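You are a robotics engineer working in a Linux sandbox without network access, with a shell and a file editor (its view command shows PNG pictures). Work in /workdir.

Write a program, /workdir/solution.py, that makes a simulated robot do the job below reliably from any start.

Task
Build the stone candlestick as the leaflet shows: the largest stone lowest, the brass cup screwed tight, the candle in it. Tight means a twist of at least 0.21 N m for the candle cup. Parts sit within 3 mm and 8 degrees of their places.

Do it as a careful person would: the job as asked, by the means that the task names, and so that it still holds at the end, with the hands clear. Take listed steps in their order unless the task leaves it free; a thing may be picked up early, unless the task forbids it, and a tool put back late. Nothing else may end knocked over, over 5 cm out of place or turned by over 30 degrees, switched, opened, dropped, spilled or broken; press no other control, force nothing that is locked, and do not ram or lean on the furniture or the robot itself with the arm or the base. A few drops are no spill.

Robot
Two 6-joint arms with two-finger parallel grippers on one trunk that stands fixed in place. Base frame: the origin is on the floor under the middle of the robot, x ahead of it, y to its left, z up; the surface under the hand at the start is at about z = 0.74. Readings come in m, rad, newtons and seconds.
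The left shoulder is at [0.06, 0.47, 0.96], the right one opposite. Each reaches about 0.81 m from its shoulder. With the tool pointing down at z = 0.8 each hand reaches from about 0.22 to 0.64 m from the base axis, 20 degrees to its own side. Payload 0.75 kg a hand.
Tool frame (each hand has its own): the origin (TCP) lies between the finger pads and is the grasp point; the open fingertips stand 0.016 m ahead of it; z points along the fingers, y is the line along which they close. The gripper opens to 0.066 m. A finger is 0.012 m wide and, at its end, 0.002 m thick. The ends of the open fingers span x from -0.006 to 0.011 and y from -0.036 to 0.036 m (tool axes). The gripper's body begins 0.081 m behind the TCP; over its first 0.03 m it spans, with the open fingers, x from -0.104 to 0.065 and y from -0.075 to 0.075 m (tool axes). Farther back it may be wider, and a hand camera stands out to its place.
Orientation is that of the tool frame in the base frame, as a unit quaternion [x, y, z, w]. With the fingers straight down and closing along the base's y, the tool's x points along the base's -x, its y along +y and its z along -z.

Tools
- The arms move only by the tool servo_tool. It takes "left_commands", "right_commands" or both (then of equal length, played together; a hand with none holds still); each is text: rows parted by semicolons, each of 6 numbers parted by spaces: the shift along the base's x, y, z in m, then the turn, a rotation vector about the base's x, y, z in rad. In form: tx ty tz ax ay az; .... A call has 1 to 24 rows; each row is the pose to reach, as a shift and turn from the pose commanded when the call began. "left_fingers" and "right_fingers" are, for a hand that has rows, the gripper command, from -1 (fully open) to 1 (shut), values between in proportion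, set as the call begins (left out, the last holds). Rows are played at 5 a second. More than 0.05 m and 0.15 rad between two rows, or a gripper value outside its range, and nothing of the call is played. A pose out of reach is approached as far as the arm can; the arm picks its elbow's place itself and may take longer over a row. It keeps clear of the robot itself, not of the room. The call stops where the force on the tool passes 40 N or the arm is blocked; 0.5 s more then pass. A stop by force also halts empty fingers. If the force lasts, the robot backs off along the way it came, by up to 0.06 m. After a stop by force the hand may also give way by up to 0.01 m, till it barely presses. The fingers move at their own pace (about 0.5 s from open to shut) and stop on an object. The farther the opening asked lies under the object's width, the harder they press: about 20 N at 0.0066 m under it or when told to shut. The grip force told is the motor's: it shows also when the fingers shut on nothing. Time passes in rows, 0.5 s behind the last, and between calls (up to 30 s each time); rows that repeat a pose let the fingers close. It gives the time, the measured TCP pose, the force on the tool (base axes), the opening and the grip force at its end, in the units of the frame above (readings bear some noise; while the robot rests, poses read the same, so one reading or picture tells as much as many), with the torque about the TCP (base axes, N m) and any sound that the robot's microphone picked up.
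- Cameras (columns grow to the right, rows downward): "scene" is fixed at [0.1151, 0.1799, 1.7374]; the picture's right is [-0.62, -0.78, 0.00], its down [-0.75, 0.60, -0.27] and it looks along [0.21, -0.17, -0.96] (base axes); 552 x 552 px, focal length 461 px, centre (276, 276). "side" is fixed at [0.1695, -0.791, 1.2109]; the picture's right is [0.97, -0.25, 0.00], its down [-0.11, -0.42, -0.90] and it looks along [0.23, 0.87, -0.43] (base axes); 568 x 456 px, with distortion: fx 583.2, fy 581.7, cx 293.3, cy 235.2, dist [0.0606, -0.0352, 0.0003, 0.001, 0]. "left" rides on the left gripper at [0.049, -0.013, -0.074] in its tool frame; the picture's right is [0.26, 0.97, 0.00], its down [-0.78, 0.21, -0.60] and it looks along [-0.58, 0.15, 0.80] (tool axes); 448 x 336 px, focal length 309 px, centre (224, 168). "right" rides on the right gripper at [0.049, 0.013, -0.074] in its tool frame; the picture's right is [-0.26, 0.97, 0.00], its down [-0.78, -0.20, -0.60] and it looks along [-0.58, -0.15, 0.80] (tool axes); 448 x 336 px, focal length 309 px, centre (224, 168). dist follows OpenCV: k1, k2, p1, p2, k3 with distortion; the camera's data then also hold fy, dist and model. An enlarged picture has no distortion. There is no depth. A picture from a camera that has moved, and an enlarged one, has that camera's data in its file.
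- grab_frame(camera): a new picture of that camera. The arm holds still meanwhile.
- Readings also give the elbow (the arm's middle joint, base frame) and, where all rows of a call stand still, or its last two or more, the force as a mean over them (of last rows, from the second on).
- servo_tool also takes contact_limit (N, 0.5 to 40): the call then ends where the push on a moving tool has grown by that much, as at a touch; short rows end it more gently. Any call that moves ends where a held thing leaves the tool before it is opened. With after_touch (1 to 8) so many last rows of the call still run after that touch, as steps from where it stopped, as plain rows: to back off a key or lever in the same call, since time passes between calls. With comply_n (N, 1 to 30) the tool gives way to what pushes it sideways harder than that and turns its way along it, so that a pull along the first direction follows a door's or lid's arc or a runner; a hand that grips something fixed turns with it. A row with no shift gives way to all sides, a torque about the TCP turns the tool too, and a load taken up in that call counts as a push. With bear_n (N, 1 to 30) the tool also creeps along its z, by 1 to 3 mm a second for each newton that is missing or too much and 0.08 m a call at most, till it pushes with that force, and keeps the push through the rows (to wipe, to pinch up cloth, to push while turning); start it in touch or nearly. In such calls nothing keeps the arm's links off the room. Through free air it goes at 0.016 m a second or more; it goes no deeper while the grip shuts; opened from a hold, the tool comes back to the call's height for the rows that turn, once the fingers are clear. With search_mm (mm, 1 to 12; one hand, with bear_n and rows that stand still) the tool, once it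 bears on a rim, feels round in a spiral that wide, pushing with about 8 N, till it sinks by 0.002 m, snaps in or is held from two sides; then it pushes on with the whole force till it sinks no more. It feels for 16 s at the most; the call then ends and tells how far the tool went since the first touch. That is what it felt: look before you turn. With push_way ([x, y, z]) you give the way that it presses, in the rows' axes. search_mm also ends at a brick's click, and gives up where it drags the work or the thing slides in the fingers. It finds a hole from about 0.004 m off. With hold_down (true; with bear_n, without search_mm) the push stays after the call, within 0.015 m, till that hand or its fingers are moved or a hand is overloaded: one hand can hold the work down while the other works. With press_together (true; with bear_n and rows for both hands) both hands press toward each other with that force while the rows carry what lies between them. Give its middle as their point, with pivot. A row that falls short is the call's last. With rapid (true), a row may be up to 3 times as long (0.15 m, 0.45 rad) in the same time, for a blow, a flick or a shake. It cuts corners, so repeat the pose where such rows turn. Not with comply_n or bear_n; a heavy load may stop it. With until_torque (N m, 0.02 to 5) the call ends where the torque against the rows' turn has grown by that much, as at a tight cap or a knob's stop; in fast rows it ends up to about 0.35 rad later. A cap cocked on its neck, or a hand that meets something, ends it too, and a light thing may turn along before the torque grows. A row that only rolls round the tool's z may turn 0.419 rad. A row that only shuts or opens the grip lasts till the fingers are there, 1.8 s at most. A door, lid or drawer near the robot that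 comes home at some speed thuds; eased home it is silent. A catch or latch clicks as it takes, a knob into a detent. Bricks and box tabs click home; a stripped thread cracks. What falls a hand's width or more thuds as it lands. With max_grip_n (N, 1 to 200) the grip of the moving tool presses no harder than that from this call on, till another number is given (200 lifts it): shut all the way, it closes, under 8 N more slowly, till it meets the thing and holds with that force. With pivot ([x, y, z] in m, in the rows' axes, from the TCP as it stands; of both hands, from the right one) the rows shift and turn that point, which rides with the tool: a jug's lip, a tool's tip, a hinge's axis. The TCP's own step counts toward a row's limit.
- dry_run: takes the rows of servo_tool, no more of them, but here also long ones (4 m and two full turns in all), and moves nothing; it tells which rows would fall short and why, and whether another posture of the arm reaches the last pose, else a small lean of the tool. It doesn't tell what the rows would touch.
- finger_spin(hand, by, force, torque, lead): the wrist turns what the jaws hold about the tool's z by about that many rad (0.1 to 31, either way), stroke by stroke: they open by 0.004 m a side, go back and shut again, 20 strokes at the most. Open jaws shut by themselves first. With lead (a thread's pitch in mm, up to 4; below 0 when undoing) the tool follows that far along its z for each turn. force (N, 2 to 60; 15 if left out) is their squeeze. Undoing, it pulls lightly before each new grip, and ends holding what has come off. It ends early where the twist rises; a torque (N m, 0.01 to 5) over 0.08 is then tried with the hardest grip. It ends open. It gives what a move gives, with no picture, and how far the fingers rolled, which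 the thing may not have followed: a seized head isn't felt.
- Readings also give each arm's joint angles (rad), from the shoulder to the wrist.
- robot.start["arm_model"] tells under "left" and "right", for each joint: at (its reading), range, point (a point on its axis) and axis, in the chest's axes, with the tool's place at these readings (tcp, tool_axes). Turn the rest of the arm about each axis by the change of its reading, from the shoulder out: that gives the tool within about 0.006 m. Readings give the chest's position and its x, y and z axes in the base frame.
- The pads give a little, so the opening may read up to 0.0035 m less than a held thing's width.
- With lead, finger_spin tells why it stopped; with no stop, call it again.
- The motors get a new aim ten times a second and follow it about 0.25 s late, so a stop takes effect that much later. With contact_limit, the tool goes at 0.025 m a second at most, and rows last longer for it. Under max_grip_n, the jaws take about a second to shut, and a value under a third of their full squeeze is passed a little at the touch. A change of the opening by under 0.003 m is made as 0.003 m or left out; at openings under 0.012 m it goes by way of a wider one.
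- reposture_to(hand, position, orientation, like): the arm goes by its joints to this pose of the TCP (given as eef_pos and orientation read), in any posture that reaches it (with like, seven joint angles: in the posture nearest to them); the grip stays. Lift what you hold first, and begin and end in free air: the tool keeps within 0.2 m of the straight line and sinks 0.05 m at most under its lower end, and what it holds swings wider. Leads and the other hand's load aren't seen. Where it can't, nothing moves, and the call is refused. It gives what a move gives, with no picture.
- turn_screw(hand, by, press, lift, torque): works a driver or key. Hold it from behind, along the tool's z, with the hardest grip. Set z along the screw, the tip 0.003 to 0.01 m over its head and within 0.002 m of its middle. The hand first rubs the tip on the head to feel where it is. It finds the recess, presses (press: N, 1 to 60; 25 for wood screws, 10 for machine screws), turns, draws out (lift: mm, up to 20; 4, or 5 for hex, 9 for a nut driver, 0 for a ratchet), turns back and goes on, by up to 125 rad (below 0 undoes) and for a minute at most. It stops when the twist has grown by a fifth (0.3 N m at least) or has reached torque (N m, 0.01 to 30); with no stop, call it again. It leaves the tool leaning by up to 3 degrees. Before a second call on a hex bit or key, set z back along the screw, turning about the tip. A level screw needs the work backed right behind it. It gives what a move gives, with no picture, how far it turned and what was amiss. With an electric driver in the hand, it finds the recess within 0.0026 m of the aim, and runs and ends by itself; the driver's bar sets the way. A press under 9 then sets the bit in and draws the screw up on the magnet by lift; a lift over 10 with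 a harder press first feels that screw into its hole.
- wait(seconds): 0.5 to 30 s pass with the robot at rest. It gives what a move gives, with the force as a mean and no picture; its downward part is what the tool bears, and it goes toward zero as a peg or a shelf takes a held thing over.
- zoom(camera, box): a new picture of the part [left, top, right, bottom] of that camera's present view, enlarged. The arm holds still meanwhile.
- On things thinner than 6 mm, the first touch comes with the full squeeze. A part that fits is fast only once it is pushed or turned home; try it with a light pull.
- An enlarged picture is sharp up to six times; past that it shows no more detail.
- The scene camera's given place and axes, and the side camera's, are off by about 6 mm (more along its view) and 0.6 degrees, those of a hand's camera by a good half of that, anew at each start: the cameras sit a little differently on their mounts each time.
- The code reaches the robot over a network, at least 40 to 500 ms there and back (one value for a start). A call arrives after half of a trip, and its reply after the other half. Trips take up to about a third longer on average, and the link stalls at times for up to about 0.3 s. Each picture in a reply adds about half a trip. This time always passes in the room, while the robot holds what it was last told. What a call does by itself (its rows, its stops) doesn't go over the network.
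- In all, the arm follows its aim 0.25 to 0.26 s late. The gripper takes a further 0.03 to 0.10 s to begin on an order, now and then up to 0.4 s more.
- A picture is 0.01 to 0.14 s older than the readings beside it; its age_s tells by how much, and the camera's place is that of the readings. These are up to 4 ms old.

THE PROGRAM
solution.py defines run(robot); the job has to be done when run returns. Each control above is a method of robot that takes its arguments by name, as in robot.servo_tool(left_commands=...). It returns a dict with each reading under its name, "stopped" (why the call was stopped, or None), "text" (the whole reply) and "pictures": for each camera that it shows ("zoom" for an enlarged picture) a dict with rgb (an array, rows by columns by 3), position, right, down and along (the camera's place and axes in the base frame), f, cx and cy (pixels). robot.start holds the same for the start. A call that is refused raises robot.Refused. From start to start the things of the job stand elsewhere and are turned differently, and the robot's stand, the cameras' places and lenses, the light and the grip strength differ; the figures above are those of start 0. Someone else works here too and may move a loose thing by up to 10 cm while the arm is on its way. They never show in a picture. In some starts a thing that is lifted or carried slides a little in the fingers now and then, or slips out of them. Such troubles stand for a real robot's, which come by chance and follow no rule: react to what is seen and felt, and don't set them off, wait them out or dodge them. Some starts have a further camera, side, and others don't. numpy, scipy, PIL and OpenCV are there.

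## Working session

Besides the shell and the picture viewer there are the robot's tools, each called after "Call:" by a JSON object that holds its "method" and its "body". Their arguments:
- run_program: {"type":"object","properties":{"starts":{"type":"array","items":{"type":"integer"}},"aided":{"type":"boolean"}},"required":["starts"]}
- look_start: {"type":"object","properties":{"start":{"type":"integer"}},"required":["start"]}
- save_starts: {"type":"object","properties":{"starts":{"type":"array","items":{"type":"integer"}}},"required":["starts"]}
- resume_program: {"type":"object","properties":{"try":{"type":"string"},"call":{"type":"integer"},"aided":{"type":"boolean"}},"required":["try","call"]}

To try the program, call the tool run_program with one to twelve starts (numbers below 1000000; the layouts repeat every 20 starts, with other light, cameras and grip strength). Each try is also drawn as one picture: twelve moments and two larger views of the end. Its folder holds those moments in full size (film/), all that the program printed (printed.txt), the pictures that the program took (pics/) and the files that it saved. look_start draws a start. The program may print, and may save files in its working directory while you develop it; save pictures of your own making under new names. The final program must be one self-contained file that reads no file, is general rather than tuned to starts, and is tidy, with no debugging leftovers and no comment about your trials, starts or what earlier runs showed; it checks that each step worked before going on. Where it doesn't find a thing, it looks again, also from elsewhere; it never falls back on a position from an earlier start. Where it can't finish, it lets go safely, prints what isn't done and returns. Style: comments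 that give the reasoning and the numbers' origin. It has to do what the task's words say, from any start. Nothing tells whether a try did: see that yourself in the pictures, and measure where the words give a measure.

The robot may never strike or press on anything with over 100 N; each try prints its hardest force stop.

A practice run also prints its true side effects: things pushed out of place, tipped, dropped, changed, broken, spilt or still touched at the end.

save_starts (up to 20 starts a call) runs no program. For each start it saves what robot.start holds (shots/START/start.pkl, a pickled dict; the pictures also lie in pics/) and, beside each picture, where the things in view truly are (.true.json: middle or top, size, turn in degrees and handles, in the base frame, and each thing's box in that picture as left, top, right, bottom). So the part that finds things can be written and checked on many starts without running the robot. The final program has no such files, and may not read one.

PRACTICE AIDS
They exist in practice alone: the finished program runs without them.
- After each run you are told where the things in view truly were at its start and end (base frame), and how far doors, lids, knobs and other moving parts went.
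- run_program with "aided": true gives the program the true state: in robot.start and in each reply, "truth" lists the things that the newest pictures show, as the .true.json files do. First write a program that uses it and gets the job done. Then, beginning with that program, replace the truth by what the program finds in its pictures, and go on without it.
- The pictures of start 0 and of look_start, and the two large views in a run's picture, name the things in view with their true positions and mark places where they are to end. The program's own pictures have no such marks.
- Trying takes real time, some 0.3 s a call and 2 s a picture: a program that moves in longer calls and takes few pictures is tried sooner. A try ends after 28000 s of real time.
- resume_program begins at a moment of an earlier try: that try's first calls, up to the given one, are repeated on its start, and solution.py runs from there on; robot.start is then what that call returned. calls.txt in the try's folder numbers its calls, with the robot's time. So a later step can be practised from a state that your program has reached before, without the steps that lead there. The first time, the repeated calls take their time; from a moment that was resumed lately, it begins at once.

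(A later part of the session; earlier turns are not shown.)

```bash
cd /workdir; cat src/d_arm.py
```

```text
# ------------------------------------------------------------------------------------------------- the arms

class Chain:
    """An arm's geometry.  Its six angles are: the heading of the arm's plane, the upper arm's lean from the
    vertical, the elbow's bend, and the wrist's roll, pitch and second roll."""

    def __init__(self, model, chest):
        points = np.array(model["point"])
        self.shoulder = points[1] + chest
        self.upper, self.fore = norm(points[3] - points[1]), norm(points[5] - points[3])
        self.hand = norm(model["tcp"] - points[5])

    def pose(self, angles):
        plane = turn(z=angles[0])
        forearm = plane @ turn(y=angles[1] + angles[2])
        axes = forearm @ turn(z=angles[3]) @ turn(y=angles[4]) @ turn(z=angles[5])
        elbow = self.shoulder + plane @ turn(y=angles[1])[:, 2] * self.upper
        return frame(elbow + forearm[:, 2] * self.fore + axes[:, 2] * self.hand, axes)

    def angles(self, pose):
        """The angles for a pose, elbow up and wrist bent down; out of reach the elbow comes out straight."""
        wrist = pose[:3, 3] - pose[:3, 2] * self.hand - self.shoulder
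        cosine = (wrist @ wrist - self.upper ** 2 - self.fore ** 2) / (2 * self.upper * self.fore)
        bend = np.arccos(np.clip(cosine, -1, 1))
        bearing = np.arctan2(wrist[1], wrist[0])
        leaning = (np.arctan2(np.hypot(*wrist[:2]), wrist[2])
                   - np.arctan2(self.fore * np.sin(bend), self.upper + self.fore * np.cos(bend)))
        rest = (turn(z=bearing) @ turn(y=leaning + bend)).T @ pose[:3, :3]
        return np.array([bearing, leaning, bend, np.arctan2(rest[1, 2], rest[0, 2]),
                         np.arccos(np.clip(rest[2, 2], -1, 1)), np.arctan2(rest[2, 1], -rest[2, 0])])


class Errors:
    """What lies between an arm's readings and the truth: an offset in each joint, the camera's seat on the hand
    and the arm's seat on the trunk.  The usual sizes follow the task sheet (2 to 6 degrees in all, mostly in the
    wrist; 3 mm and 0.35 degrees for a hand camera)."""
    usual = np.r_[np.radians([1.5, 0.7, 1.0, 3.0, 1.5, 2.0]), [0.003] * 3, [0.006] * 3, 0.02, 0.02, 0.005,
                  [0.003] * 2]

    def __init__(self, chain, mount, values=np.zeros(17)):
        self.chain, self.told_mount, self.values = chain, mount, values
        self.mount = nudged(mount, values[6:12])
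        seat = frame(chain.shoulder)
        self.seat = nudged(seat, np.r_[values[12:], 0]) @ inverse(seat)

    def true(self, reading):
        angles = self.chain.angles(reading)
        return self.seat @ self.chain.pose(angles + self.values[:6]) @ inverse(self.chain.pose(angles)) @ reading

    def camera(self, reading):
        return self.true(reading) @ self.mount

    def reading(self, pose):
        """The reading at which the tool truly has this pose."""
        local = inverse(self.seat) @ pose
        angles = self.chain.angles(local)
        return self.chain.pose(angles - self.values[:6]) @ inverse(self.chain.pose(angles)) @ local

    def fitted(self, fingers, sightings, gauge):
        """The errors that explain how the camera sees its own fingers and a gauge whose pose is known, and how
        badly each sighting of the gauge still fits.  fingers is a Fit in the tool's frame; a sighting is the
        tool's reading, the camera pose that was assumed, and the gauge's Fit in that picture."""
        def weights(fit):       # no fit is trusted beyond 0.2 mm and 0.06 degrees
            return np.linalg.cholesky(np.linalg.inv(fit.spread + np.diag([0.0002] * 3 + [0.001] * 3) ** 2)).T

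        terms = [(None, inverse(self.mount) @ fingers.pose, np.eye(4), weights(fingers))]
        terms += [(reading, inverse(camera) @ fit.pose, gauge, weights(fit)) for reading, camera, fit in sightings]

        def misses(scaled):
            errors = Errors(self.chain, self.told_mount, scaled * self.usual)
            return [weight @ step_between((errors.mount if reading is None else errors.camera(reading)) @ seen, true)
                    for reading, seen, true, weight in terms]

        found = least_squares(lambda x: np.concatenate(misses(x) + [x]), self.values / self.usual).x
        return Errors(self.chain, self.told_mount, found * self.usual), norm(np.array(misses(found)))[1:]


WIDE_OPEN = 0.066
# The hand as boxes in the tool's frame (low corner, high corner), with y counted outward from the middle: the
# palm, the camera, the motor behind, and the wrist.  From the task sheet, and from measuring the hand.
HAND = np.array([[(-0.036, 0, -0.17), (0.020, 0.075, -0.081)], [(0.020, 0, -0.125), (0.072, 0.036, -0.070)],
                 [(-0.105, 0, -0.18), (-0.055, 0.040, -0.105)], [(-0.055, 0, -0.24), (0.035, 0.045, -0.125)]])
# A finger in slices from its tip back, with y counted outward from its pad.
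FINGER = np.array([[(-0.0015, 0, 0.011), (0.009, 0.004, 0.0156)], [(-0.006, 0, 0.004), (0.011, 0.007, 0.011)],
                   [(-0.009, 0.001, -0.006), (0.013, 0.012, 0.004)], [(-0.014, 0.002, -0.018), (0.016, 0.017, -0.006)],
                   [(-0.018, 0.003, -0.03), (0.018, 0.022, -0.018)], [(-0.022, 0.004, -0.081), (0.022, 0.042, -0.03)]])


class Arm:
    """One arm.  Poses are true ones in the scene's frame, unless they are called readings."""

    def __init__(self, robot, side, scene):
        self.robot, self.side, self.scene, self.outward = robot, side, scene, 1 if side == "left" else -1
        self.chain = Chain(robot.start["arm_model"][side], np.array(robot.start["chest position"]))
        self.note(robot.start)
        self.errors = Errors(self.chain, inverse(self.reading) @ camera_pose(robot.start["pictures"][side]))
        self.held = self.grip = None        # the part in the fingers, and its pose in the tool's frame
        self.other = None

    def note(self, reply):
        axes = Rotation.from_quat(reply[self.side + "_orientation"]).as_matrix()
        self.reading, self.gap = frame(reply[self.side + "_eef_pos"], axes), reply[self.side + "_finger_gap"]
        self.joints = reply[self.side + "_joint angles"]

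    @property
    def pose(self):
        return self.errors.true(self.reading)

    def bearing(self, point):
        return np.arctan2(*(point - self.chain.shoulder)[1::-1])

    def hide_in(self, view, whole=True):
        """Masks this hand, or only its fingers, in a view."""
        palm = [box(low * [1, 0, 1] - high * [0, 1, 0], high) for low, high in HAND] if whole else []
        for block in [*Fingers(self.gap).wedges(2.1 if whole else 1.7), *palm]:
            view.hide(carry(self.pose, block), round(view.focal / (300 if whole else 80)) + 1)

    # ---- what the arm can do

    def strain(self, pose):
        """0 for an easy posture, rising to 1 where a joint is at its limit or the elbow all but straight."""
        _, leaning, bend, roll, pitch, spin = self.chain.angles(self.errors.reading(pose))
        return max(0, 1 - min((bend - 0.3) / 0.4, (2.8 - bend) / 0.3, (1.4 - leaning) / 0.1, (2.4 - abs(roll)) / 0.6,
                              (pitch - 0.25) / 0.3, (2.17 - pitch) / 0.15, (2.98 - abs(spin)) / 0.4))

    def in_reach(self, pose):
        """The pose, drawn level toward the shoulder as far as it takes to leave the elbow a little bent."""
        wrist = self.errors.reading(pose) @ [0, 0, -self.chain.hand, 1]
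        out = wrist[:3] - self.chain.shoulder
        most = np.sqrt(max((0.975 * (self.chain.upper + self.chain.fore)) ** 2 - out[2] ** 2, 0.01))
        return shifted(pose, np.r_[unit(out[:2]) * min(most - norm(out[:2]), 0), 0])

    def room(self, pose, gap, obstacles, load=None):
        """The least distance from the fingers, the rest of the hand, the forearm and a load (points in the
        tool's frame) to the obstacles and the ground."""
        boxes = np.vstack([HAND + [[-0.003] * 3, [0.003] * 3], FINGER + [0, gap / 2, 0]])
        local = carry(inverse(pose), obstacles)
        local = local[norm(local - [0, 0, -0.09]) < 0.2]
        folded = np.c_[local[:, 0], np.abs(local[:, 1]), local[:, 2]]
        gaps = [norm(np.maximum(np.maximum(boxes[:, :1] - folded, folded - boxes[:, 1:]), 0)).min(initial=1)]
        corners = boxes[:, box((0, 0, 0), (1, 1, 1)).astype(int), np.arange(3)].reshape(-1, 3)
        corners = np.vstack([corners, corners * [1, -1, 1]])
        if load is not None:
            gaps.append(norm(np.maximum(np.maximum(load.min(0) - local, local - load.max(0)), 0)).min(initial=1))
            corners = np.vstack([corners, load])
        corners = carry(pose, corners)
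        gaps.append((corners[:, 2] - self.scene.floor(corners)).min())
        wrist, tall = carry(pose, [0, 0, -self.chain.hand]), obstacles[obstacles[:, 2] > 0.84]
        for back in (0.05, 0.1, 0.15):          # the forearm, 0.04 m in radius, rises from the wrist to the elbow
            gaps.append(norm(tall - wrist - back * unit(self.chain.shoulder - wrist)).min(initial=1) - 0.04)
        return min(gaps)

    # ---- moving

    def order(self, control, **arguments):
        """Calls a control of the robot.  An idle arm gives a little, too, when the other one moves."""
        try:
            reply = control(**arguments)
        except self.robot.Refused as refusal:
            raise Trouble(f"the robot refused a move: {refusal}") from refusal
        self.note(reply)
        self.other.note(reply)
        if self.held and "left the tool" in (reply["stopped"] or ""):
            raise self.lost()
        if "force" in (reply["stopped"] or ""):
            raise Trouble(f"the {self.side} hand met something on its way")
        return reply

    def servo(self, steps, gap=None, **options):
        options[self.side + "_commands"] = ";".join(" ".join(f"{value:.5f}" for value in row) for row in steps)
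        if gap is not None:
            options[self.side + "_fingers"] = float(np.clip(1 - 2 * gap / WIDE_OPEN, -1, 1))
        return self.order(self.robot.servo_tool, **options)

    def relax(self):
        """Commands the present pose outright, and returns it.  Rows only add to the command, so it is not known
        otherwise."""
        aim = self.reading
        self.order(self.robot.reposture_to, hand=self.side, position=aim[:3, 3].tolist(),
                   orientation=Rotation.from_matrix(aim[:3, :3]).as_quat().tolist(), like=list(self.joints))
        return aim

    def lost(self):
        part, self.held = self.held, None
        return Trouble(f"the {part.name} slipped out of the fingers")

    def fingers(self, gap, **options):
        return self.servo(np.zeros((4, 6)), gap, **options)

    def follow(self, readings, gap=None):
        """Plays a list of readings as rows.  They count from where the arm is, so its lag is carried along."""
        for first in range(0, len(readings), 22):
            origin = readings[first - 1] if first else self.reading
            self.servo([step_between(origin, reading) for reading in readings[first:first + 22]], gap)

    def straight(self, start, end, stride):
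        step = step_between(start, end)
        count = int(max(norm(step[:3]) / stride, norm(step[3:]) / (4 * stride))) + 1
        return [self.errors.reading(nudged(start, step * share)) for share in eased(count)]

    def swing(self, start, end, stride):
        """Between two poses by the joints, so that the wrist never winds past its stop."""
        a, b = (self.chain.angles(self.errors.reading(pose)) for pose in (start, end))
        poses = [self.chain.pose(a + share * (b - a)) for share in np.linspace(0, 1, 13)]
        steps = np.array([step_between(*pair) for pair in zip(poses, poses[1:])])
        count = int(12 * max(norm(steps[:, :3]).max() / stride, norm(steps[:, 3:]).max() / (4 * stride))) + 1
        return [self.chain.pose(a + share * (b - a)) for share in eased(count)]

    def steer(self, target, within=0.002, tries=4, stride=0.015):
        """Goes straight to a pose.  The soft joints leave the tool short of it, so the rest is asked for again."""
        for _ in range(tries):
            self.follow(self.straight(self.pose, target, stride))
            miss = step_between(self.pose, target)
            if norm(miss[:3]) < within and norm(miss[3:]) < 8 * within:
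                return True
        return False

    def travel(self, target, within=0.004, gap=None):
        """Up, across at the lowest height that clears everything by 25 mm, and down; the fingers go to a gap."""
        start, obstacles = self.pose, self.scene.obstacles(self.held)
        load = None if self.held is None else carry(self.grip, self.held.skin)
        stride = 0.03 if self.held is None else 0.02
        for height in np.arange(0.82, 1.13, 0.03):
            ends = [self.in_reach(shifted(pose, UP * max(height - pose[2, 3], 0))) for pose in (start, target)]
            way = [self.errors.true(reading) for reading in self.swing(*ends, 0.03)]
            if all(self.room(pose, max(gap or 0, self.gap), obstacles, load) > 0.025 for pose in ends[:1] + way):
                break
        if ends[0][2, 3] > start[2, 3] + 0.002:
            self.steer(ends[0], 0.008, stride=stride)
        self.follow(self.swing(self.pose, ends[1], stride), gap)
        if not self.steer(target, within, stride=stride) and norm(self.pose[:3, 3] - target[:3, 3]) > 0.02:
            raise Trouble(f"the {self.side} hand did not get where it was sent")

    def stand(self, target):
        """Goes to a place to wait or watch from, unless the hand is about there."""
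        if norm(self.pose[:3, 3] - target[:3, 3]) > 0.03:
            self.travel(target, 0.02, None if self.held else WIDE_OPEN)

    def park(self):
        """Out to the side, where the arm hides nothing from the scene camera; with a load, low over the table."""
        place = (0.38, 0.54 * self.outward, 0.93) if self.held else (0.25, 0.62 * self.outward, 1.03)
        self.stand(frame(place, turn(z=0.7 * self.outward * (self.held is None)) @ DOWN))

    def rates(self):
        """The tool's step for a turn of each joint, as columns."""
        angles = self.chain.angles(self.reading)
        here = self.chain.pose(angles)
        return np.array([step_between(here, self.chain.pose(angles + 1e-5 * each)) / 1e-5 for each in np.eye(6)]).T

    def land(self, target, point, within, tries):
        """Comes down on a pose so that a point in the tool's frame is sideways within so much of its place.
        The joints stick, so small corrections get lost; but their lag repeats to 0.5 mm when a move does.  So
        the same loop, up and slowly down, is made again with the last miss taken off.  Later misses are mostly
        chance, and only a part of them is taken off."""
        angles = self.chain.angles(self.errors.reading(target))
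        # Each joint has to turn well beyond its stickiness, which is 0.04 rad in the shoulder and under 0.01 in
        # the others.  Together the turns lift the hand by about 50 mm, and do not lead it aside.
        loop = np.array([0.012, -0.07, -0.045, -0.03, 0.115, 0])
        down = np.array([step_between(self.chain.pose(angles), self.chain.pose(angles + loop * share))
                         for share in (1, 0.85, 0.7, 0.55, 0.42, 0.3, 0.2, 0.14, 0.09, 0.05, 0.02, 0)])
        offs = []  # dev
        for count in range(tries):
            miss = step_between(self.pose, target)
            if count > 1 and norm(miss[:3]) < 0.003:
                miss = miss / min(count, 3)
            # The way up begins straight, since the fingers may be round a part.
            clear = np.r_[UP * (max(miss[2], 0) + 0.008), 0, 0, 0]
            self.servo([*paced(0 * clear, clear), *paced(clear, miss + down[0]), *(miss + down[1:])])
            off = carry(self.pose, point) - carry(target, point)
            offs.append(mm(off))  # dev
            if norm(off[:2]) < within and -0.002 < off[2] < 0.003:
                trace('   land', *offs)  # dev
                return True
        trace('   land FAILED', *offs)  # dev
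        return False

    def settle(self, height):
        """Straight down to a height; the last millimetres in steps that are too short to overshoot much."""
        self.sink(self.pose[2, 3] - height - 0.001, 0.005)
        for _ in range(4):
            rest = self.pose[2, 3] - height
            if rest > 0.001:
                self.servo([np.r_[-UP * min(rest, 0.004) * share, 0, 0, 0] for share in (0.5, 1)])

    def sink(self, depth, stride):
        """Straight down, without corrections, which would only strain against the rod."""
        self.follow(self.straight(self.pose, shifted(self.pose, -UP * depth), stride))

    def rise(self, height, stride):
        """Straight up after a way down.  The shoulder is first sent ahead by its stickiness; else the wrist would
        start alone and drag the fingers 6 mm aside."""
        self.servo(np.outer((0.5, 1), -0.028 * self.rates()[:, 1]))
        self.sink(-height, stride)

    def wiggle(self, depth, radius=0.002, count=24, period=6):
        """Down by depth while the wrist leads the tool round small circles.  That frees a part that cants."""
        wrist = self.rates()[:, 3:5]
        shares = np.arange(1, count + 1) / count
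        radii = radius * np.clip(np.minimum(shares / 0.3, (1 - shares) / 0.12), 0, 1)
        circles = ring(period)[np.arange(count) % period, :2] * radii[:, None]
        self.servo(circles @ np.linalg.pinv(wrist[:2], 0.1).T @ wrist.T - np.outer(shares, np.r_[UP * depth, 0, 0, 0]))

    # ---- seeing

    def look(self, points=None):
        """A picture from the hand's camera, enlarged round these points if any, with the fingers masked."""
        picture = self.robot.start["pictures"][self.side]
        size, area = np.array(np.shape(picture["rgb"])[1::-1]), None
        if points is not None:
            pixels = View(picture, self.errors.camera(self.reading)).pixels(points)
            half = size / 2 * np.clip(((np.ptp(pixels, axis=0) + 24) / size).max(), 0.25, 1)
            middle = np.clip((pixels.min(0) + pixels.max(0)) / 2, half, size - half)
            area = [*map(float, middle - half), *map(float, middle + half)] if half[0] < 0.45 * size[0] else None
        if area:
            picture = self.robot.zoom(camera=self.side, box=area)["pictures"]["zoom"]
        else:
            picture = self.robot.grab_frame(camera=self.side)["pictures"][self.side]
        # The camera's told place strays from the tool's reading by up to 2 mm, so the reading alone is gone by.
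        view = View(picture, self.errors.camera(self.reading))
        view.reading, view.tool = self.reading, self.pose
        self.hide_in(view, whole=False)
        return view


def paced(first, last):
    """Rows that lead from one row to another, by no more than 18 mm and 0.07 rad each."""
    count = int(max(norm((last - first)[:3]) / 0.018, norm((last - first)[3:]) / 0.07)) + 1
    return np.linspace(first, last, count + 1)[1:]


def eased(count):
    """Shares of a move for its rows: count at full speed, with a slower one at each end."""
    speeds = np.r_[0.45, np.ones(count - 1), 0.55] if count > 1 else np.ones(1)
    return np.cumsum(speeds) / speeds.sum()
```

```bash
cd /workdir; sed -n 1,330p src/g_job.py
```

```text
# ------------------------------------------------------------------------------------------------- the job
WOUND = 2.4         # how far the wrist rolls either way in a stroke; its stops are at 3
# Twists in N m.  The task asks for 0.21, and the wrist's own friction reads as up to 0.05.  The pads slip at 0.3
# to 0.5, and from 0.4 on the plinth is apt to turn along.
SNUG, TIGHT, FIRM = 0.12, 0.29, 0.4
ATTEMPTS = 10       # for each part; the cup takes two at least, one to set it on and one to screw it down
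# A picture that shows nothing of what is sought in it may also end in an error of arithmetic.
MISHAPS = Trouble, ValueError, IndexError, cv2.error


class Job:
    def __init__(self, robot):
        self.robot, self.scene = robot, Scene(robot)
        self.plinth, self.parts = self.scene.plinth, self.scene.parts
        self.cup, self.candle = self.parts[-2:]
        self.left, self.right = self.arms = [Arm(robot, side, self.scene) for side in ("left", "right")]
        self.left.other, self.right.other = self.right, self.left
        self.gauged = {}                # for each arm, where the plinth stood when it was gauged
        self.tight = False

    # ---- the stack

    def seat(self, part):
        """The height of a part's foot when it is in place."""
        return TABLE + PLINTH_TOP + sum(lower.rise for lower in self.parts[:self.parts.index(part)])

    def entry(self, part):
        """The height of its foot when it first meets the rod, or the candle's when it meets the cup."""
        return self.seat(self.cup) + 2 * self.cup.half[2] if part is self.candle else TABLE + ROD_TOP

    def on_axis(self, part, foot, yaw=0.0):
        """A part's pose, upright on the rod's axis, with its foot at this height."""
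        return frame([*self.plinth.pose[:2, 3], foot + part.half[2]], turn(z=yaw))

    def started(self, part):
        """Whether a part is on the rod, or the candle in the cup, though maybe not yet home."""
        return part.pose is not None and norm(part.pose[:2, 3] - self.plinth.pose[:2, 3]) < 0.005

    def seating(self, arm, part, grip):
        """The cost of putting a part on with this grip, and the best heading for it.  Where the hand has no room
        to follow it all the way, it may slide the last bit by itself; that costs the more, the longer it is."""
        tool, obstacles, gap = inverse(grip), self.scene.obstacles(part), opening(part, grip)
        straight = arm.bearing(self.plinth.pose[:3, 3]) - heading(tool @ frame(axes=DOWN))
        for short, extra in ((0.002, 0), (0.008, 2), (0.025, 5)):
            feet = self.entry(part) + 0.02, min(self.seat(part) + short, self.entry(part) - 0.005)
            cost, yaw = least((0.5 * abs(yaw - straight) + effort(
                arm, [self.on_axis(part, foot, yaw) @ tool for foot in feet], gap, obstacles), yaw)
                for yaw in straight + np.array([0, -0.4, 0.4, -0.9, 0.9, np.pi]))
            if np.isfinite(cost):
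                break
        return cost + extra, yaw

    # ---- watching

    def posts(self, arm):
        """Two places from where an idle arm sees the rod, from the front and from its own side; the nearer one
        first.  At 0.38 m and more its hand stays clear of the other one's over the rod."""
        aim, obstacles, posts = self.plinth.pose[:3, 3] + UP * 0.1, self.scene.obstacles(), []
        for facing in (0.6, 1.85):
            poses = [(abs(pitch - 0.45) + 2 * abs(off) + 0.42 - distance,
                      aimed(arm, aim, distance, turn(z=-arm.outward * (facing + off)) @ turn(y=-pitch) @ DOWN))
                     for pitch in (0.45, 0.3) for off in (0, -0.2, 0.2, -0.45, 0.45) for distance in (0.42, 0.38)]
            posts.append(least((cost + effort(arm, [pose], WIDE_OPEN, obstacles, 0.02), pose) for cost, pose in poses))
        posts = [pose for cost, pose in posts if np.isfinite(cost)]
        if not posts:
            raise Trouble(f"the {arm.side} hand has no place to watch the rod from")
        return sorted(posts, key=lambda pose: norm(pose[:3, 3] - arm.pose[:3, 3]))

    def stand_by(self, arm, busy):
        """Has an arm wait at a post, or further off if the other one has work to do near that."""
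        posts = [post for post in self.posts(arm) if norm(post[:2, 3] - busy[:2]) > 0.25] if arm in self.gauged else []
        if posts:
            arm.stand(posts[0])
        else:
            arm.park()

    def watch(self, watcher):
        """A view of the whole candlestick.  The plinth in it sets the view right, and shows if it was nudged."""
        plinth, worker = self.plinth, watcher.other
        top = ROD_TOP + 0.05 + 0.08 * self.cup.built
        view = watcher.look(carry(plinth.pose, np.vstack([plinth.shape.corners, 0.05 * ring(4) + UP * top])))
        if norm(worker.pose[:2, 3] - plinth.pose[:2, 3]) < 0.1:
            worker.hide_in(view)
        covers = [carry(worker.pose @ worker.grip if part is worker.held else part.pose, part.skin)
                  for part in self.parts if part is worker.held or self.started(part)]
        fit = Fit(plinth.shape, plinth.pose, [view.without(*covers)], [0.003] * 3 + [0.004, 0.004, 0.05], 0.006)
        trace('  watch', round(fit.match, 2), st(plinth.pose, fit.pose))  # dev
        if fit.match < 0.5:
            keep('plinth', view, fit=fit.pose)  # dev
            raise Trouble("the plinth is not where it was")
        # Up to 3 mm, what a gauged arm sees amiss may be its own error.
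        slip = (fit.pose[:3, 3] - plinth.pose[:3, 3]) * [1, 1, 0]
        self.scene.move_plinth(frame(plinth.pose[:3, 3] + slip * (norm(slip) > 0.003), turn(z=heading(fit.pose))))
        view.pose = plinth.pose @ inverse(fit.pose) @ view.pose
        return view

    def close_up(self, watcher):
        """An enlarged view of the other hand's load over the rod's tip or the cup, and set right by that."""
        worker, whole = watcher.other, self.watch(watcher)
        shape, pose = Rod(max(self.plinth.shape.built, ROD_TOP - 0.04), 0.001), self.plinth.pose
        if worker.held is self.candle:
            shape, pose = self.cup.shape, self.on_axis(self.cup, self.seat(self.cup))
        load, mouth = carry(worker.pose @ worker.grip, worker.held.skin), np.r_[pose[:2, 3], self.entry(worker.held)]
        view = watcher.look(np.vstack([load, mouth - UP * 0.03]))
        view.pose = whole.pose
        worker.hide_in(view)
        fit = Fit(shape, pose, [view.without(load)], [0.001, 0.001] + [0.0001] * 4, 0.0015)
        across = unit(np.cross(UP, mouth - view.eye))
        trace('  tip', round(fit.match, 2), mm((fit.pose - pose)[:3, 3] @ across))  # dev
        if fit.match > 0.4:
            view.pose = shifted(view.pose, across * ((pose - fit.pose)[:3, 3] @ across))
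        return view

    def sight(self, arm):
        """By how much a held part's foot is not where its own hand's camera and the arm's reading have it.  The
        other hand's camera measures that from two sides, with the rod in the same pictures."""
        part, views, foot = arm.held, [], -UP * arm.held.half[2]
        for post in self.posts(arm.other):
            arm.other.stand(post)
            views.append(self.close_up(arm.other))
            keep('side', views[-1], part=part.name, fit=arm.pose @ arm.grip)  # dev
            views[-1].pose = inverse(arm.pose) @ views[-1].pose
        in_hand(arm)
        fit = Fit(part.shape, arm.grip, views, [0.0015] * 3 + [0.008] * 3, 0.004, PLAY / 2)
        error = carry(arm.pose @ fit.pose, foot) - carry(arm.pose @ arm.grip, foot)
        trace('  sight', np.round(fit.matches, 2), 'error', mm(error), st(arm.grip, fit.pose), 'foot', mm(carry(arm.pose @ fit.pose, foot) - self.plinth.pose[:3, 3] - UP * (self.entry(part) - TABLE)), 'lean', np.degrees(lean(arm.pose @ fit.pose)).round(1))  # dev
        return error * (fit.match > 0.5)

    def on_rod(self, part, watcher):
        """Whether a part is seen on the rod's axis.  If it is as low and as level as the task wants, with a third
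        of the allowance to spare, it counts as built."""
        view, best = self.watch(watcher), None
        wood, seat = wood_tone(view), self.seat(part)
        yaws = [heading(part.pose)] if self.started(part) else []
        yaws += list(np.arange(8) * np.pi / 4) if isinstance(part.shape, Stone) else [0.0]
        tilt = 0.02 if isinstance(part.shape, Stone) else 0.006
        for foot, yaw in itertools.product(np.arange(seat, self.entry(part), 0.004), yaws):
            fit = part.rate(Fit(part.shape, self.on_axis(part, foot, yaw), [view],
                                [0.0004, 0.0004, 0.002, tilt, tilt, 0.2], 0.003, PLAY / 2), view, wood)
            if best is None or fit.match + fit.merit > best.match + best.merit:
                best = fit
            if best.merit > 0.7:
                break
        proud = best.pose[2, 3] - part.half[2] - seat
        trace('  on rod', part.name, round(best.match, 2), round(best.merit, 2), st(self.on_axis(part, seat, yaws[0]), best.pose))  # dev
        keep('placed', view, part=part.name, fit=best.pose)  # dev
        if best.match + best.merit < 0.85:
            return False
        part.pose = best.pose
        part.built = proud < 0.002 and lean(best.pose) < 0.095 and (self.tight or part is not self.cup)
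        if part.built:
            self.plinth.shape.built = min(seat + part.rise - TABLE, ROD_TOP)
        return True

    # ---- fetching

    def best_hold(self, part, onward=True):
        """The cost, arm and grip for taking a part; with onward, one that also puts it on is much preferred."""
        obstacles, seatings, best = self.scene.obstacles(part), {}, None
        for (cost, slant, grip), arm in itertools.product(holds(part), self.arms):
            if best and cost > best[0]:
                break
            tool, gap = part.pose @ inverse(grip), opening(part, grip)
            if arm.strain(tool) >= 1:
                continue
            # Beside a board's edge the fingertips may have to stay higher, but they must reach the part's waist.
            tool = shifted(tool, UP * above_ground(arm, tool, gap))
            grip = inverse(tool) @ part.pose
            cost += 200 * max(0.007 - bite(part, grip), 0)
            cost += effort(arm, [shifted(tool, UP * height) for height in (0, 0.02, 0.04)], gap, obstacles)
            if np.isfinite(cost) and bite(part, grip) > -0.001:
                if onward and (arm, slant) not in seatings:
                    seatings[arm, slant] = min(self.seating(arm, part, grip)[0], 10)
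                twist = abs(wrap(heading(tool @ frame(axes=DOWN)) - arm.bearing(tool[:3, 3])))
                best = least(filter(None, [best, (cost + 0.1 * twist + seatings.get((arm, slant), 0), arm, grip)]))
        return best

    def pick(self, part, onward=True):
        """Takes a part from where it lies and returns the arm that holds it."""
        hold = self.best_hold(part, onward)
        arm = hold[1] if hold else min(self.arms, key=lambda each: norm(each.chain.shoulder - part.pose[:3, 3]))
        for _ in range(5):
            if arm not in self.gauged:
                self.gauge(arm)
            self.stand_by(arm.other, part.pose[:3, 3])
            examine(arm, part)
            hold = self.best_hold(part, onward)
            if hold is None:
                self.rake(arm, part)
            elif hold[1] is not arm:
                arm = hold[1]
            else:
                trace(' take', part.name, arm.side, 'cost', round(hold[0], 2), 'slant', np.degrees(lean(inverse(hold[2]) @ frame(axes=DOWN))).round())  # dev
                grasp(arm, part, hold[2])
                # Pegs and the candle's ring hold a part for the first 20 mm, so those go slowly and straight up.
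                arm.rise(0.03, 0.004)
                in_hand(arm)
                return arm
        raise Trouble(f"no hand can take the {part.name} where it lies")

    def rakings(self, arm, part, shift):
        """The ways to shift a part with the fingertips behind it: a cost, their gap, and the first and last pose.
        Side by side they lead it best; shut, they can push it sideways where there is no room for that."""
        obstacles, skin, way = self.scene.obstacles(part), carry(part.pose, part.skin), unit(shift)
        edge = part.pose[:3, 3] + way * ((skin - part.pose[:3, 3]) @ way).min()
        hands = [(np.arctan2(*facing * way[1::-1]), 1.1 * part.half[1], 0) for facing in (1, -1)]
        hands += [(arm.bearing(edge) + off, 0.004, 2) for off in (0, -0.5, 0.5)]
        for (yaw, gap, cost), pitch, behind in itertools.product(hands, (0, 0.3, 0.6, -0.3), (0.011, 0.02, 0.03)):
            axes = turn(z=yaw) @ turn(y=-pitch) @ DOWN
            tips = np.linspace(edge - behind * way, edge + shift, 8)
            tips[:, 2] = self.scene.floor(tips).max() + 0.005
            start, end = (frame(place - axes @ Fingers.tip.mean(0), axes) for place in tips[[0, -1]])
            if tips[0, 2] < part.pose[2, 3] + 0.005:
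                cost += effort(arm, [start, shifted(start, UP * 0.03)], gap, np.vstack([obstacles, skin]))
                yield cost + effort(arm, [end], gap, obstacles) + 20 * behind, gap, start, end

    def rake(self, arm, part):
        """Draws a part that no hand can take 45 mm over free ground, to where it is easier to take."""
        scene, lying, skin, choices = self.scene, part.pose, carry(part.pose, part.skin), []
        taken = grown(scene.taken(part) | ~scene.ground, 0.003) & ~grown(scene.footprint(part), 0.006)
        for shift in 0.045 * ring(16):
            if (cells_within(np.vstack([skin, skin + shift])) & taken).any():
                continue
            cost, *stroke = least(self.rakings(arm, part, shift)) or [np.inf]
            if np.isfinite(cost):
                # It had best end on level ground, in easy reach, and not have to climb a board's edge.
                floors = scene.floor(GRID[cells_within(skin + shift)])
                part.pose = part.resting(lying[:3, 3] + shift, floors.max())
                cost += (300 * floors.std() + 100 * max(floors.max() - skin[:, 2].min(), 0) + scene.random.random() / 3
                         + 10 * abs(norm(part.pose[:2, 3] - arm.chain.shoulder[:2]) - 0.45)
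                         + min((self.best_hold(part, onward=False) or [6])[0], 6))
                choices.append((cost, *stroke, part.pose))
                part.pose = lying
        if not choices:
            raise Trouble(f"no hand can take the {part.name} where it lies")
        cost, gap, start, end, goal = least(choices)
        trace(' rake', part.name, round(cost, 1), mm((goal - lying)[:3, 3]), 'gap', mm(gap))  # dev
        arm.travel(shifted(start, UP * 0.04), 0.004, gap)
        arm.land(shifted(start, UP * 0.025), PAD, 0.002, 4)
        arm.settle(start[2, 3])
        arm.steer(end, 0.006, 2, stride=0.004)
        arm.steer(shifted(arm.pose, UP * 0.04 + 0.1 * (start - end)[:3, 3]), 0.01)
        part.pose, part.handled = goal, True

    def gauge(self, arm):
        self.gauged.pop(arm, None)
        arm.other.park()
        misses = gauge(arm)
        trace('gauge', arm.side, misses, np.degrees(arm.errors.values[:6]))  # dev
        self.gauged[arm] = self.plinth.pose

    def resting_place(self, arm, keep_clear):
        """A pose for the held part on free, level ground, from where it can be taken to the rod."""
        part, scene = arm.held, self.scene
        taken = scene.taken(part) | keep_clear
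        level = ~grown(scene.boards, 0.7 * part.half[0] + 0.006) | ~grown(~scene.boards, 0.7 * part.half[0] + 0.006)
        free = level & ~grown(taken, part.half[0] + 0.015) & ~grown(~scene.ground, part.half[0] + 0.03)
        # The best place is near, neither cramped nor at full stretch, and leaves the hand room on every side.
        costs = (norm(GRID - arm.pose[:2, 3]) + 3 * np.abs(norm(GRID - arm.chain.shoulder[:2]) - 0.48)
                 + 3 * disc_mean(taken | ~scene.ground, 0.1) + np.where(free & (GRID[..., 0] > 0.28), 0, np.inf))
        obstacles, gap, choices = scene.obstacles(part), opening(part, arm.grip), []
        while np.isfinite(costs.min()) and (len(choices) < 4 or least(choices)[0] > 10 and len(choices) < 60):
            spot = GRID[np.unravel_index(costs.argmin(), costs.shape)]
            cost, costs[norm(GRID - spot) < 0.05] = costs.min(), np.inf
            straight = arm.bearing(np.r_[spot, 0]) - heading(inverse(arm.grip) @ frame(axes=DOWN))
            for off in (0, -0.8, 0.8, -1.57, 1.57, np.pi):
                part.pose = frame([*spot, scene.floor(spot) + part.half[2]], turn(z=straight + off))
                tool = part.pose @ inverse(arm.grip)
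                lift = above_ground(arm, tool, gap)
                here = effort(arm, [shifted(tool, UP * (lift + height)) for height in (0.001, 0.03)], gap, obstacles)
                if np.isfinite(here):
                    choices.append((cost + here + 0.2 * abs(off) + 100 * lift + (self.best_hold(part) or [20])[0],
                                    part.pose))
                    if not isinstance(part.shape, Stone):
                        break
        part.pose = None
        if not choices:
            raise Trouble(f"there is no room to put the {part.name} down")
        trace(' put down', part.name, mm(least(choices)[1][:3, 3]), 'cost', round(least(choices)[0], 1), len(choices))  # dev
        return least(choices)[1]

    def put_down(self, arm, keep_clear=False):
        part, rest, short = arm.held, self.resting_place(arm, keep_clear), 0.0
        self.stand_by(arm.other, rest[:3, 3])
        arm.travel(shifted(rest @ inverse(arm.grip), UP * 0.035), 0.008)
        try:
            in_hand(arm)
        except Trouble:
            if not arm.held:
                raise
            short = 0.008       # it is not known how far the part hangs out of the fingers
        tool = rest @ inverse(arm.grip)
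        tool = shifted(tool, UP * (above_ground(arm, tool, opening(part, arm.grip)) + short))
        arm.land(shifted(tool, UP * 0.008), PAD, 0.003, 3)
        # 1.5 mm too far: the soft joints make that a touch of 1 N.
        arm.sink(arm.pose[2, 3] - tool[2, 3] + 0.0015, 0.002)
        release(arm)
        part.pose[2, 3] = rest[2, 3]

    def fetch(self, part):
        """Gets a part into a hand in such a way that it can be put on, by way of another place if need be."""
        for _ in range(3):
            arm = self.pick(part)
            if np.isfinite(self.seating(arm, part, arm.grip)[0]):
                return arm
            self.put_down(arm)
        raise Trouble(f"no hand can bring the {part.name} to the rod")

    # ---- the plinth

    def towing(self, spot, *cleared):
        """The cheapest way to draw the plinth to a spot by its rod: a cost, the arm, and the tool's four poses.
        The rod is held low so that the plinth does not tip, with the hand slanted so that the palm misses it."""
        plinth, obstacles, choices = self.plinth, self.scene.obstacles(self.plinth, *cleared), []
        place = plinth.pose[:3, 3] + UP * max(0.065, plinth.shape.built + 0.022)
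        shift = np.r_[spot - place[:2], 0]
        for arm, pitch, off in itertools.product(self.arms, (0.6, 0.7, 0.8), (0, -0.4, 0.4, -0.8, 0.8)):
            tool = frame(place, turn(z=arm.bearing(place) + off) @ turn(y=-pitch) @ DOWN)
            back = -0.06 * unit(tool[:3, 2] * [1, 1, 0]) + UP * 0.02
            poses = [shifted(tool, by) for by in (back, 0, shift, shift + back)]
            cost = effort(arm, [*poses[1:3], shifted(tool, shift / 2)], 0.03, obstacles) + pitch + abs(off)
            if min(arm.room(pose, WIDE_OPEN, obstacles) for pose in poses[::3]) > 0.005:
                choices.append((cost, arm, poses))
        return least(choices) or [np.inf]

    def good_spot(self):
        """Where the plinth should be drawn to, the strip that it sweeps on its way there, and the stones in that;
        None if it had best stay.
```

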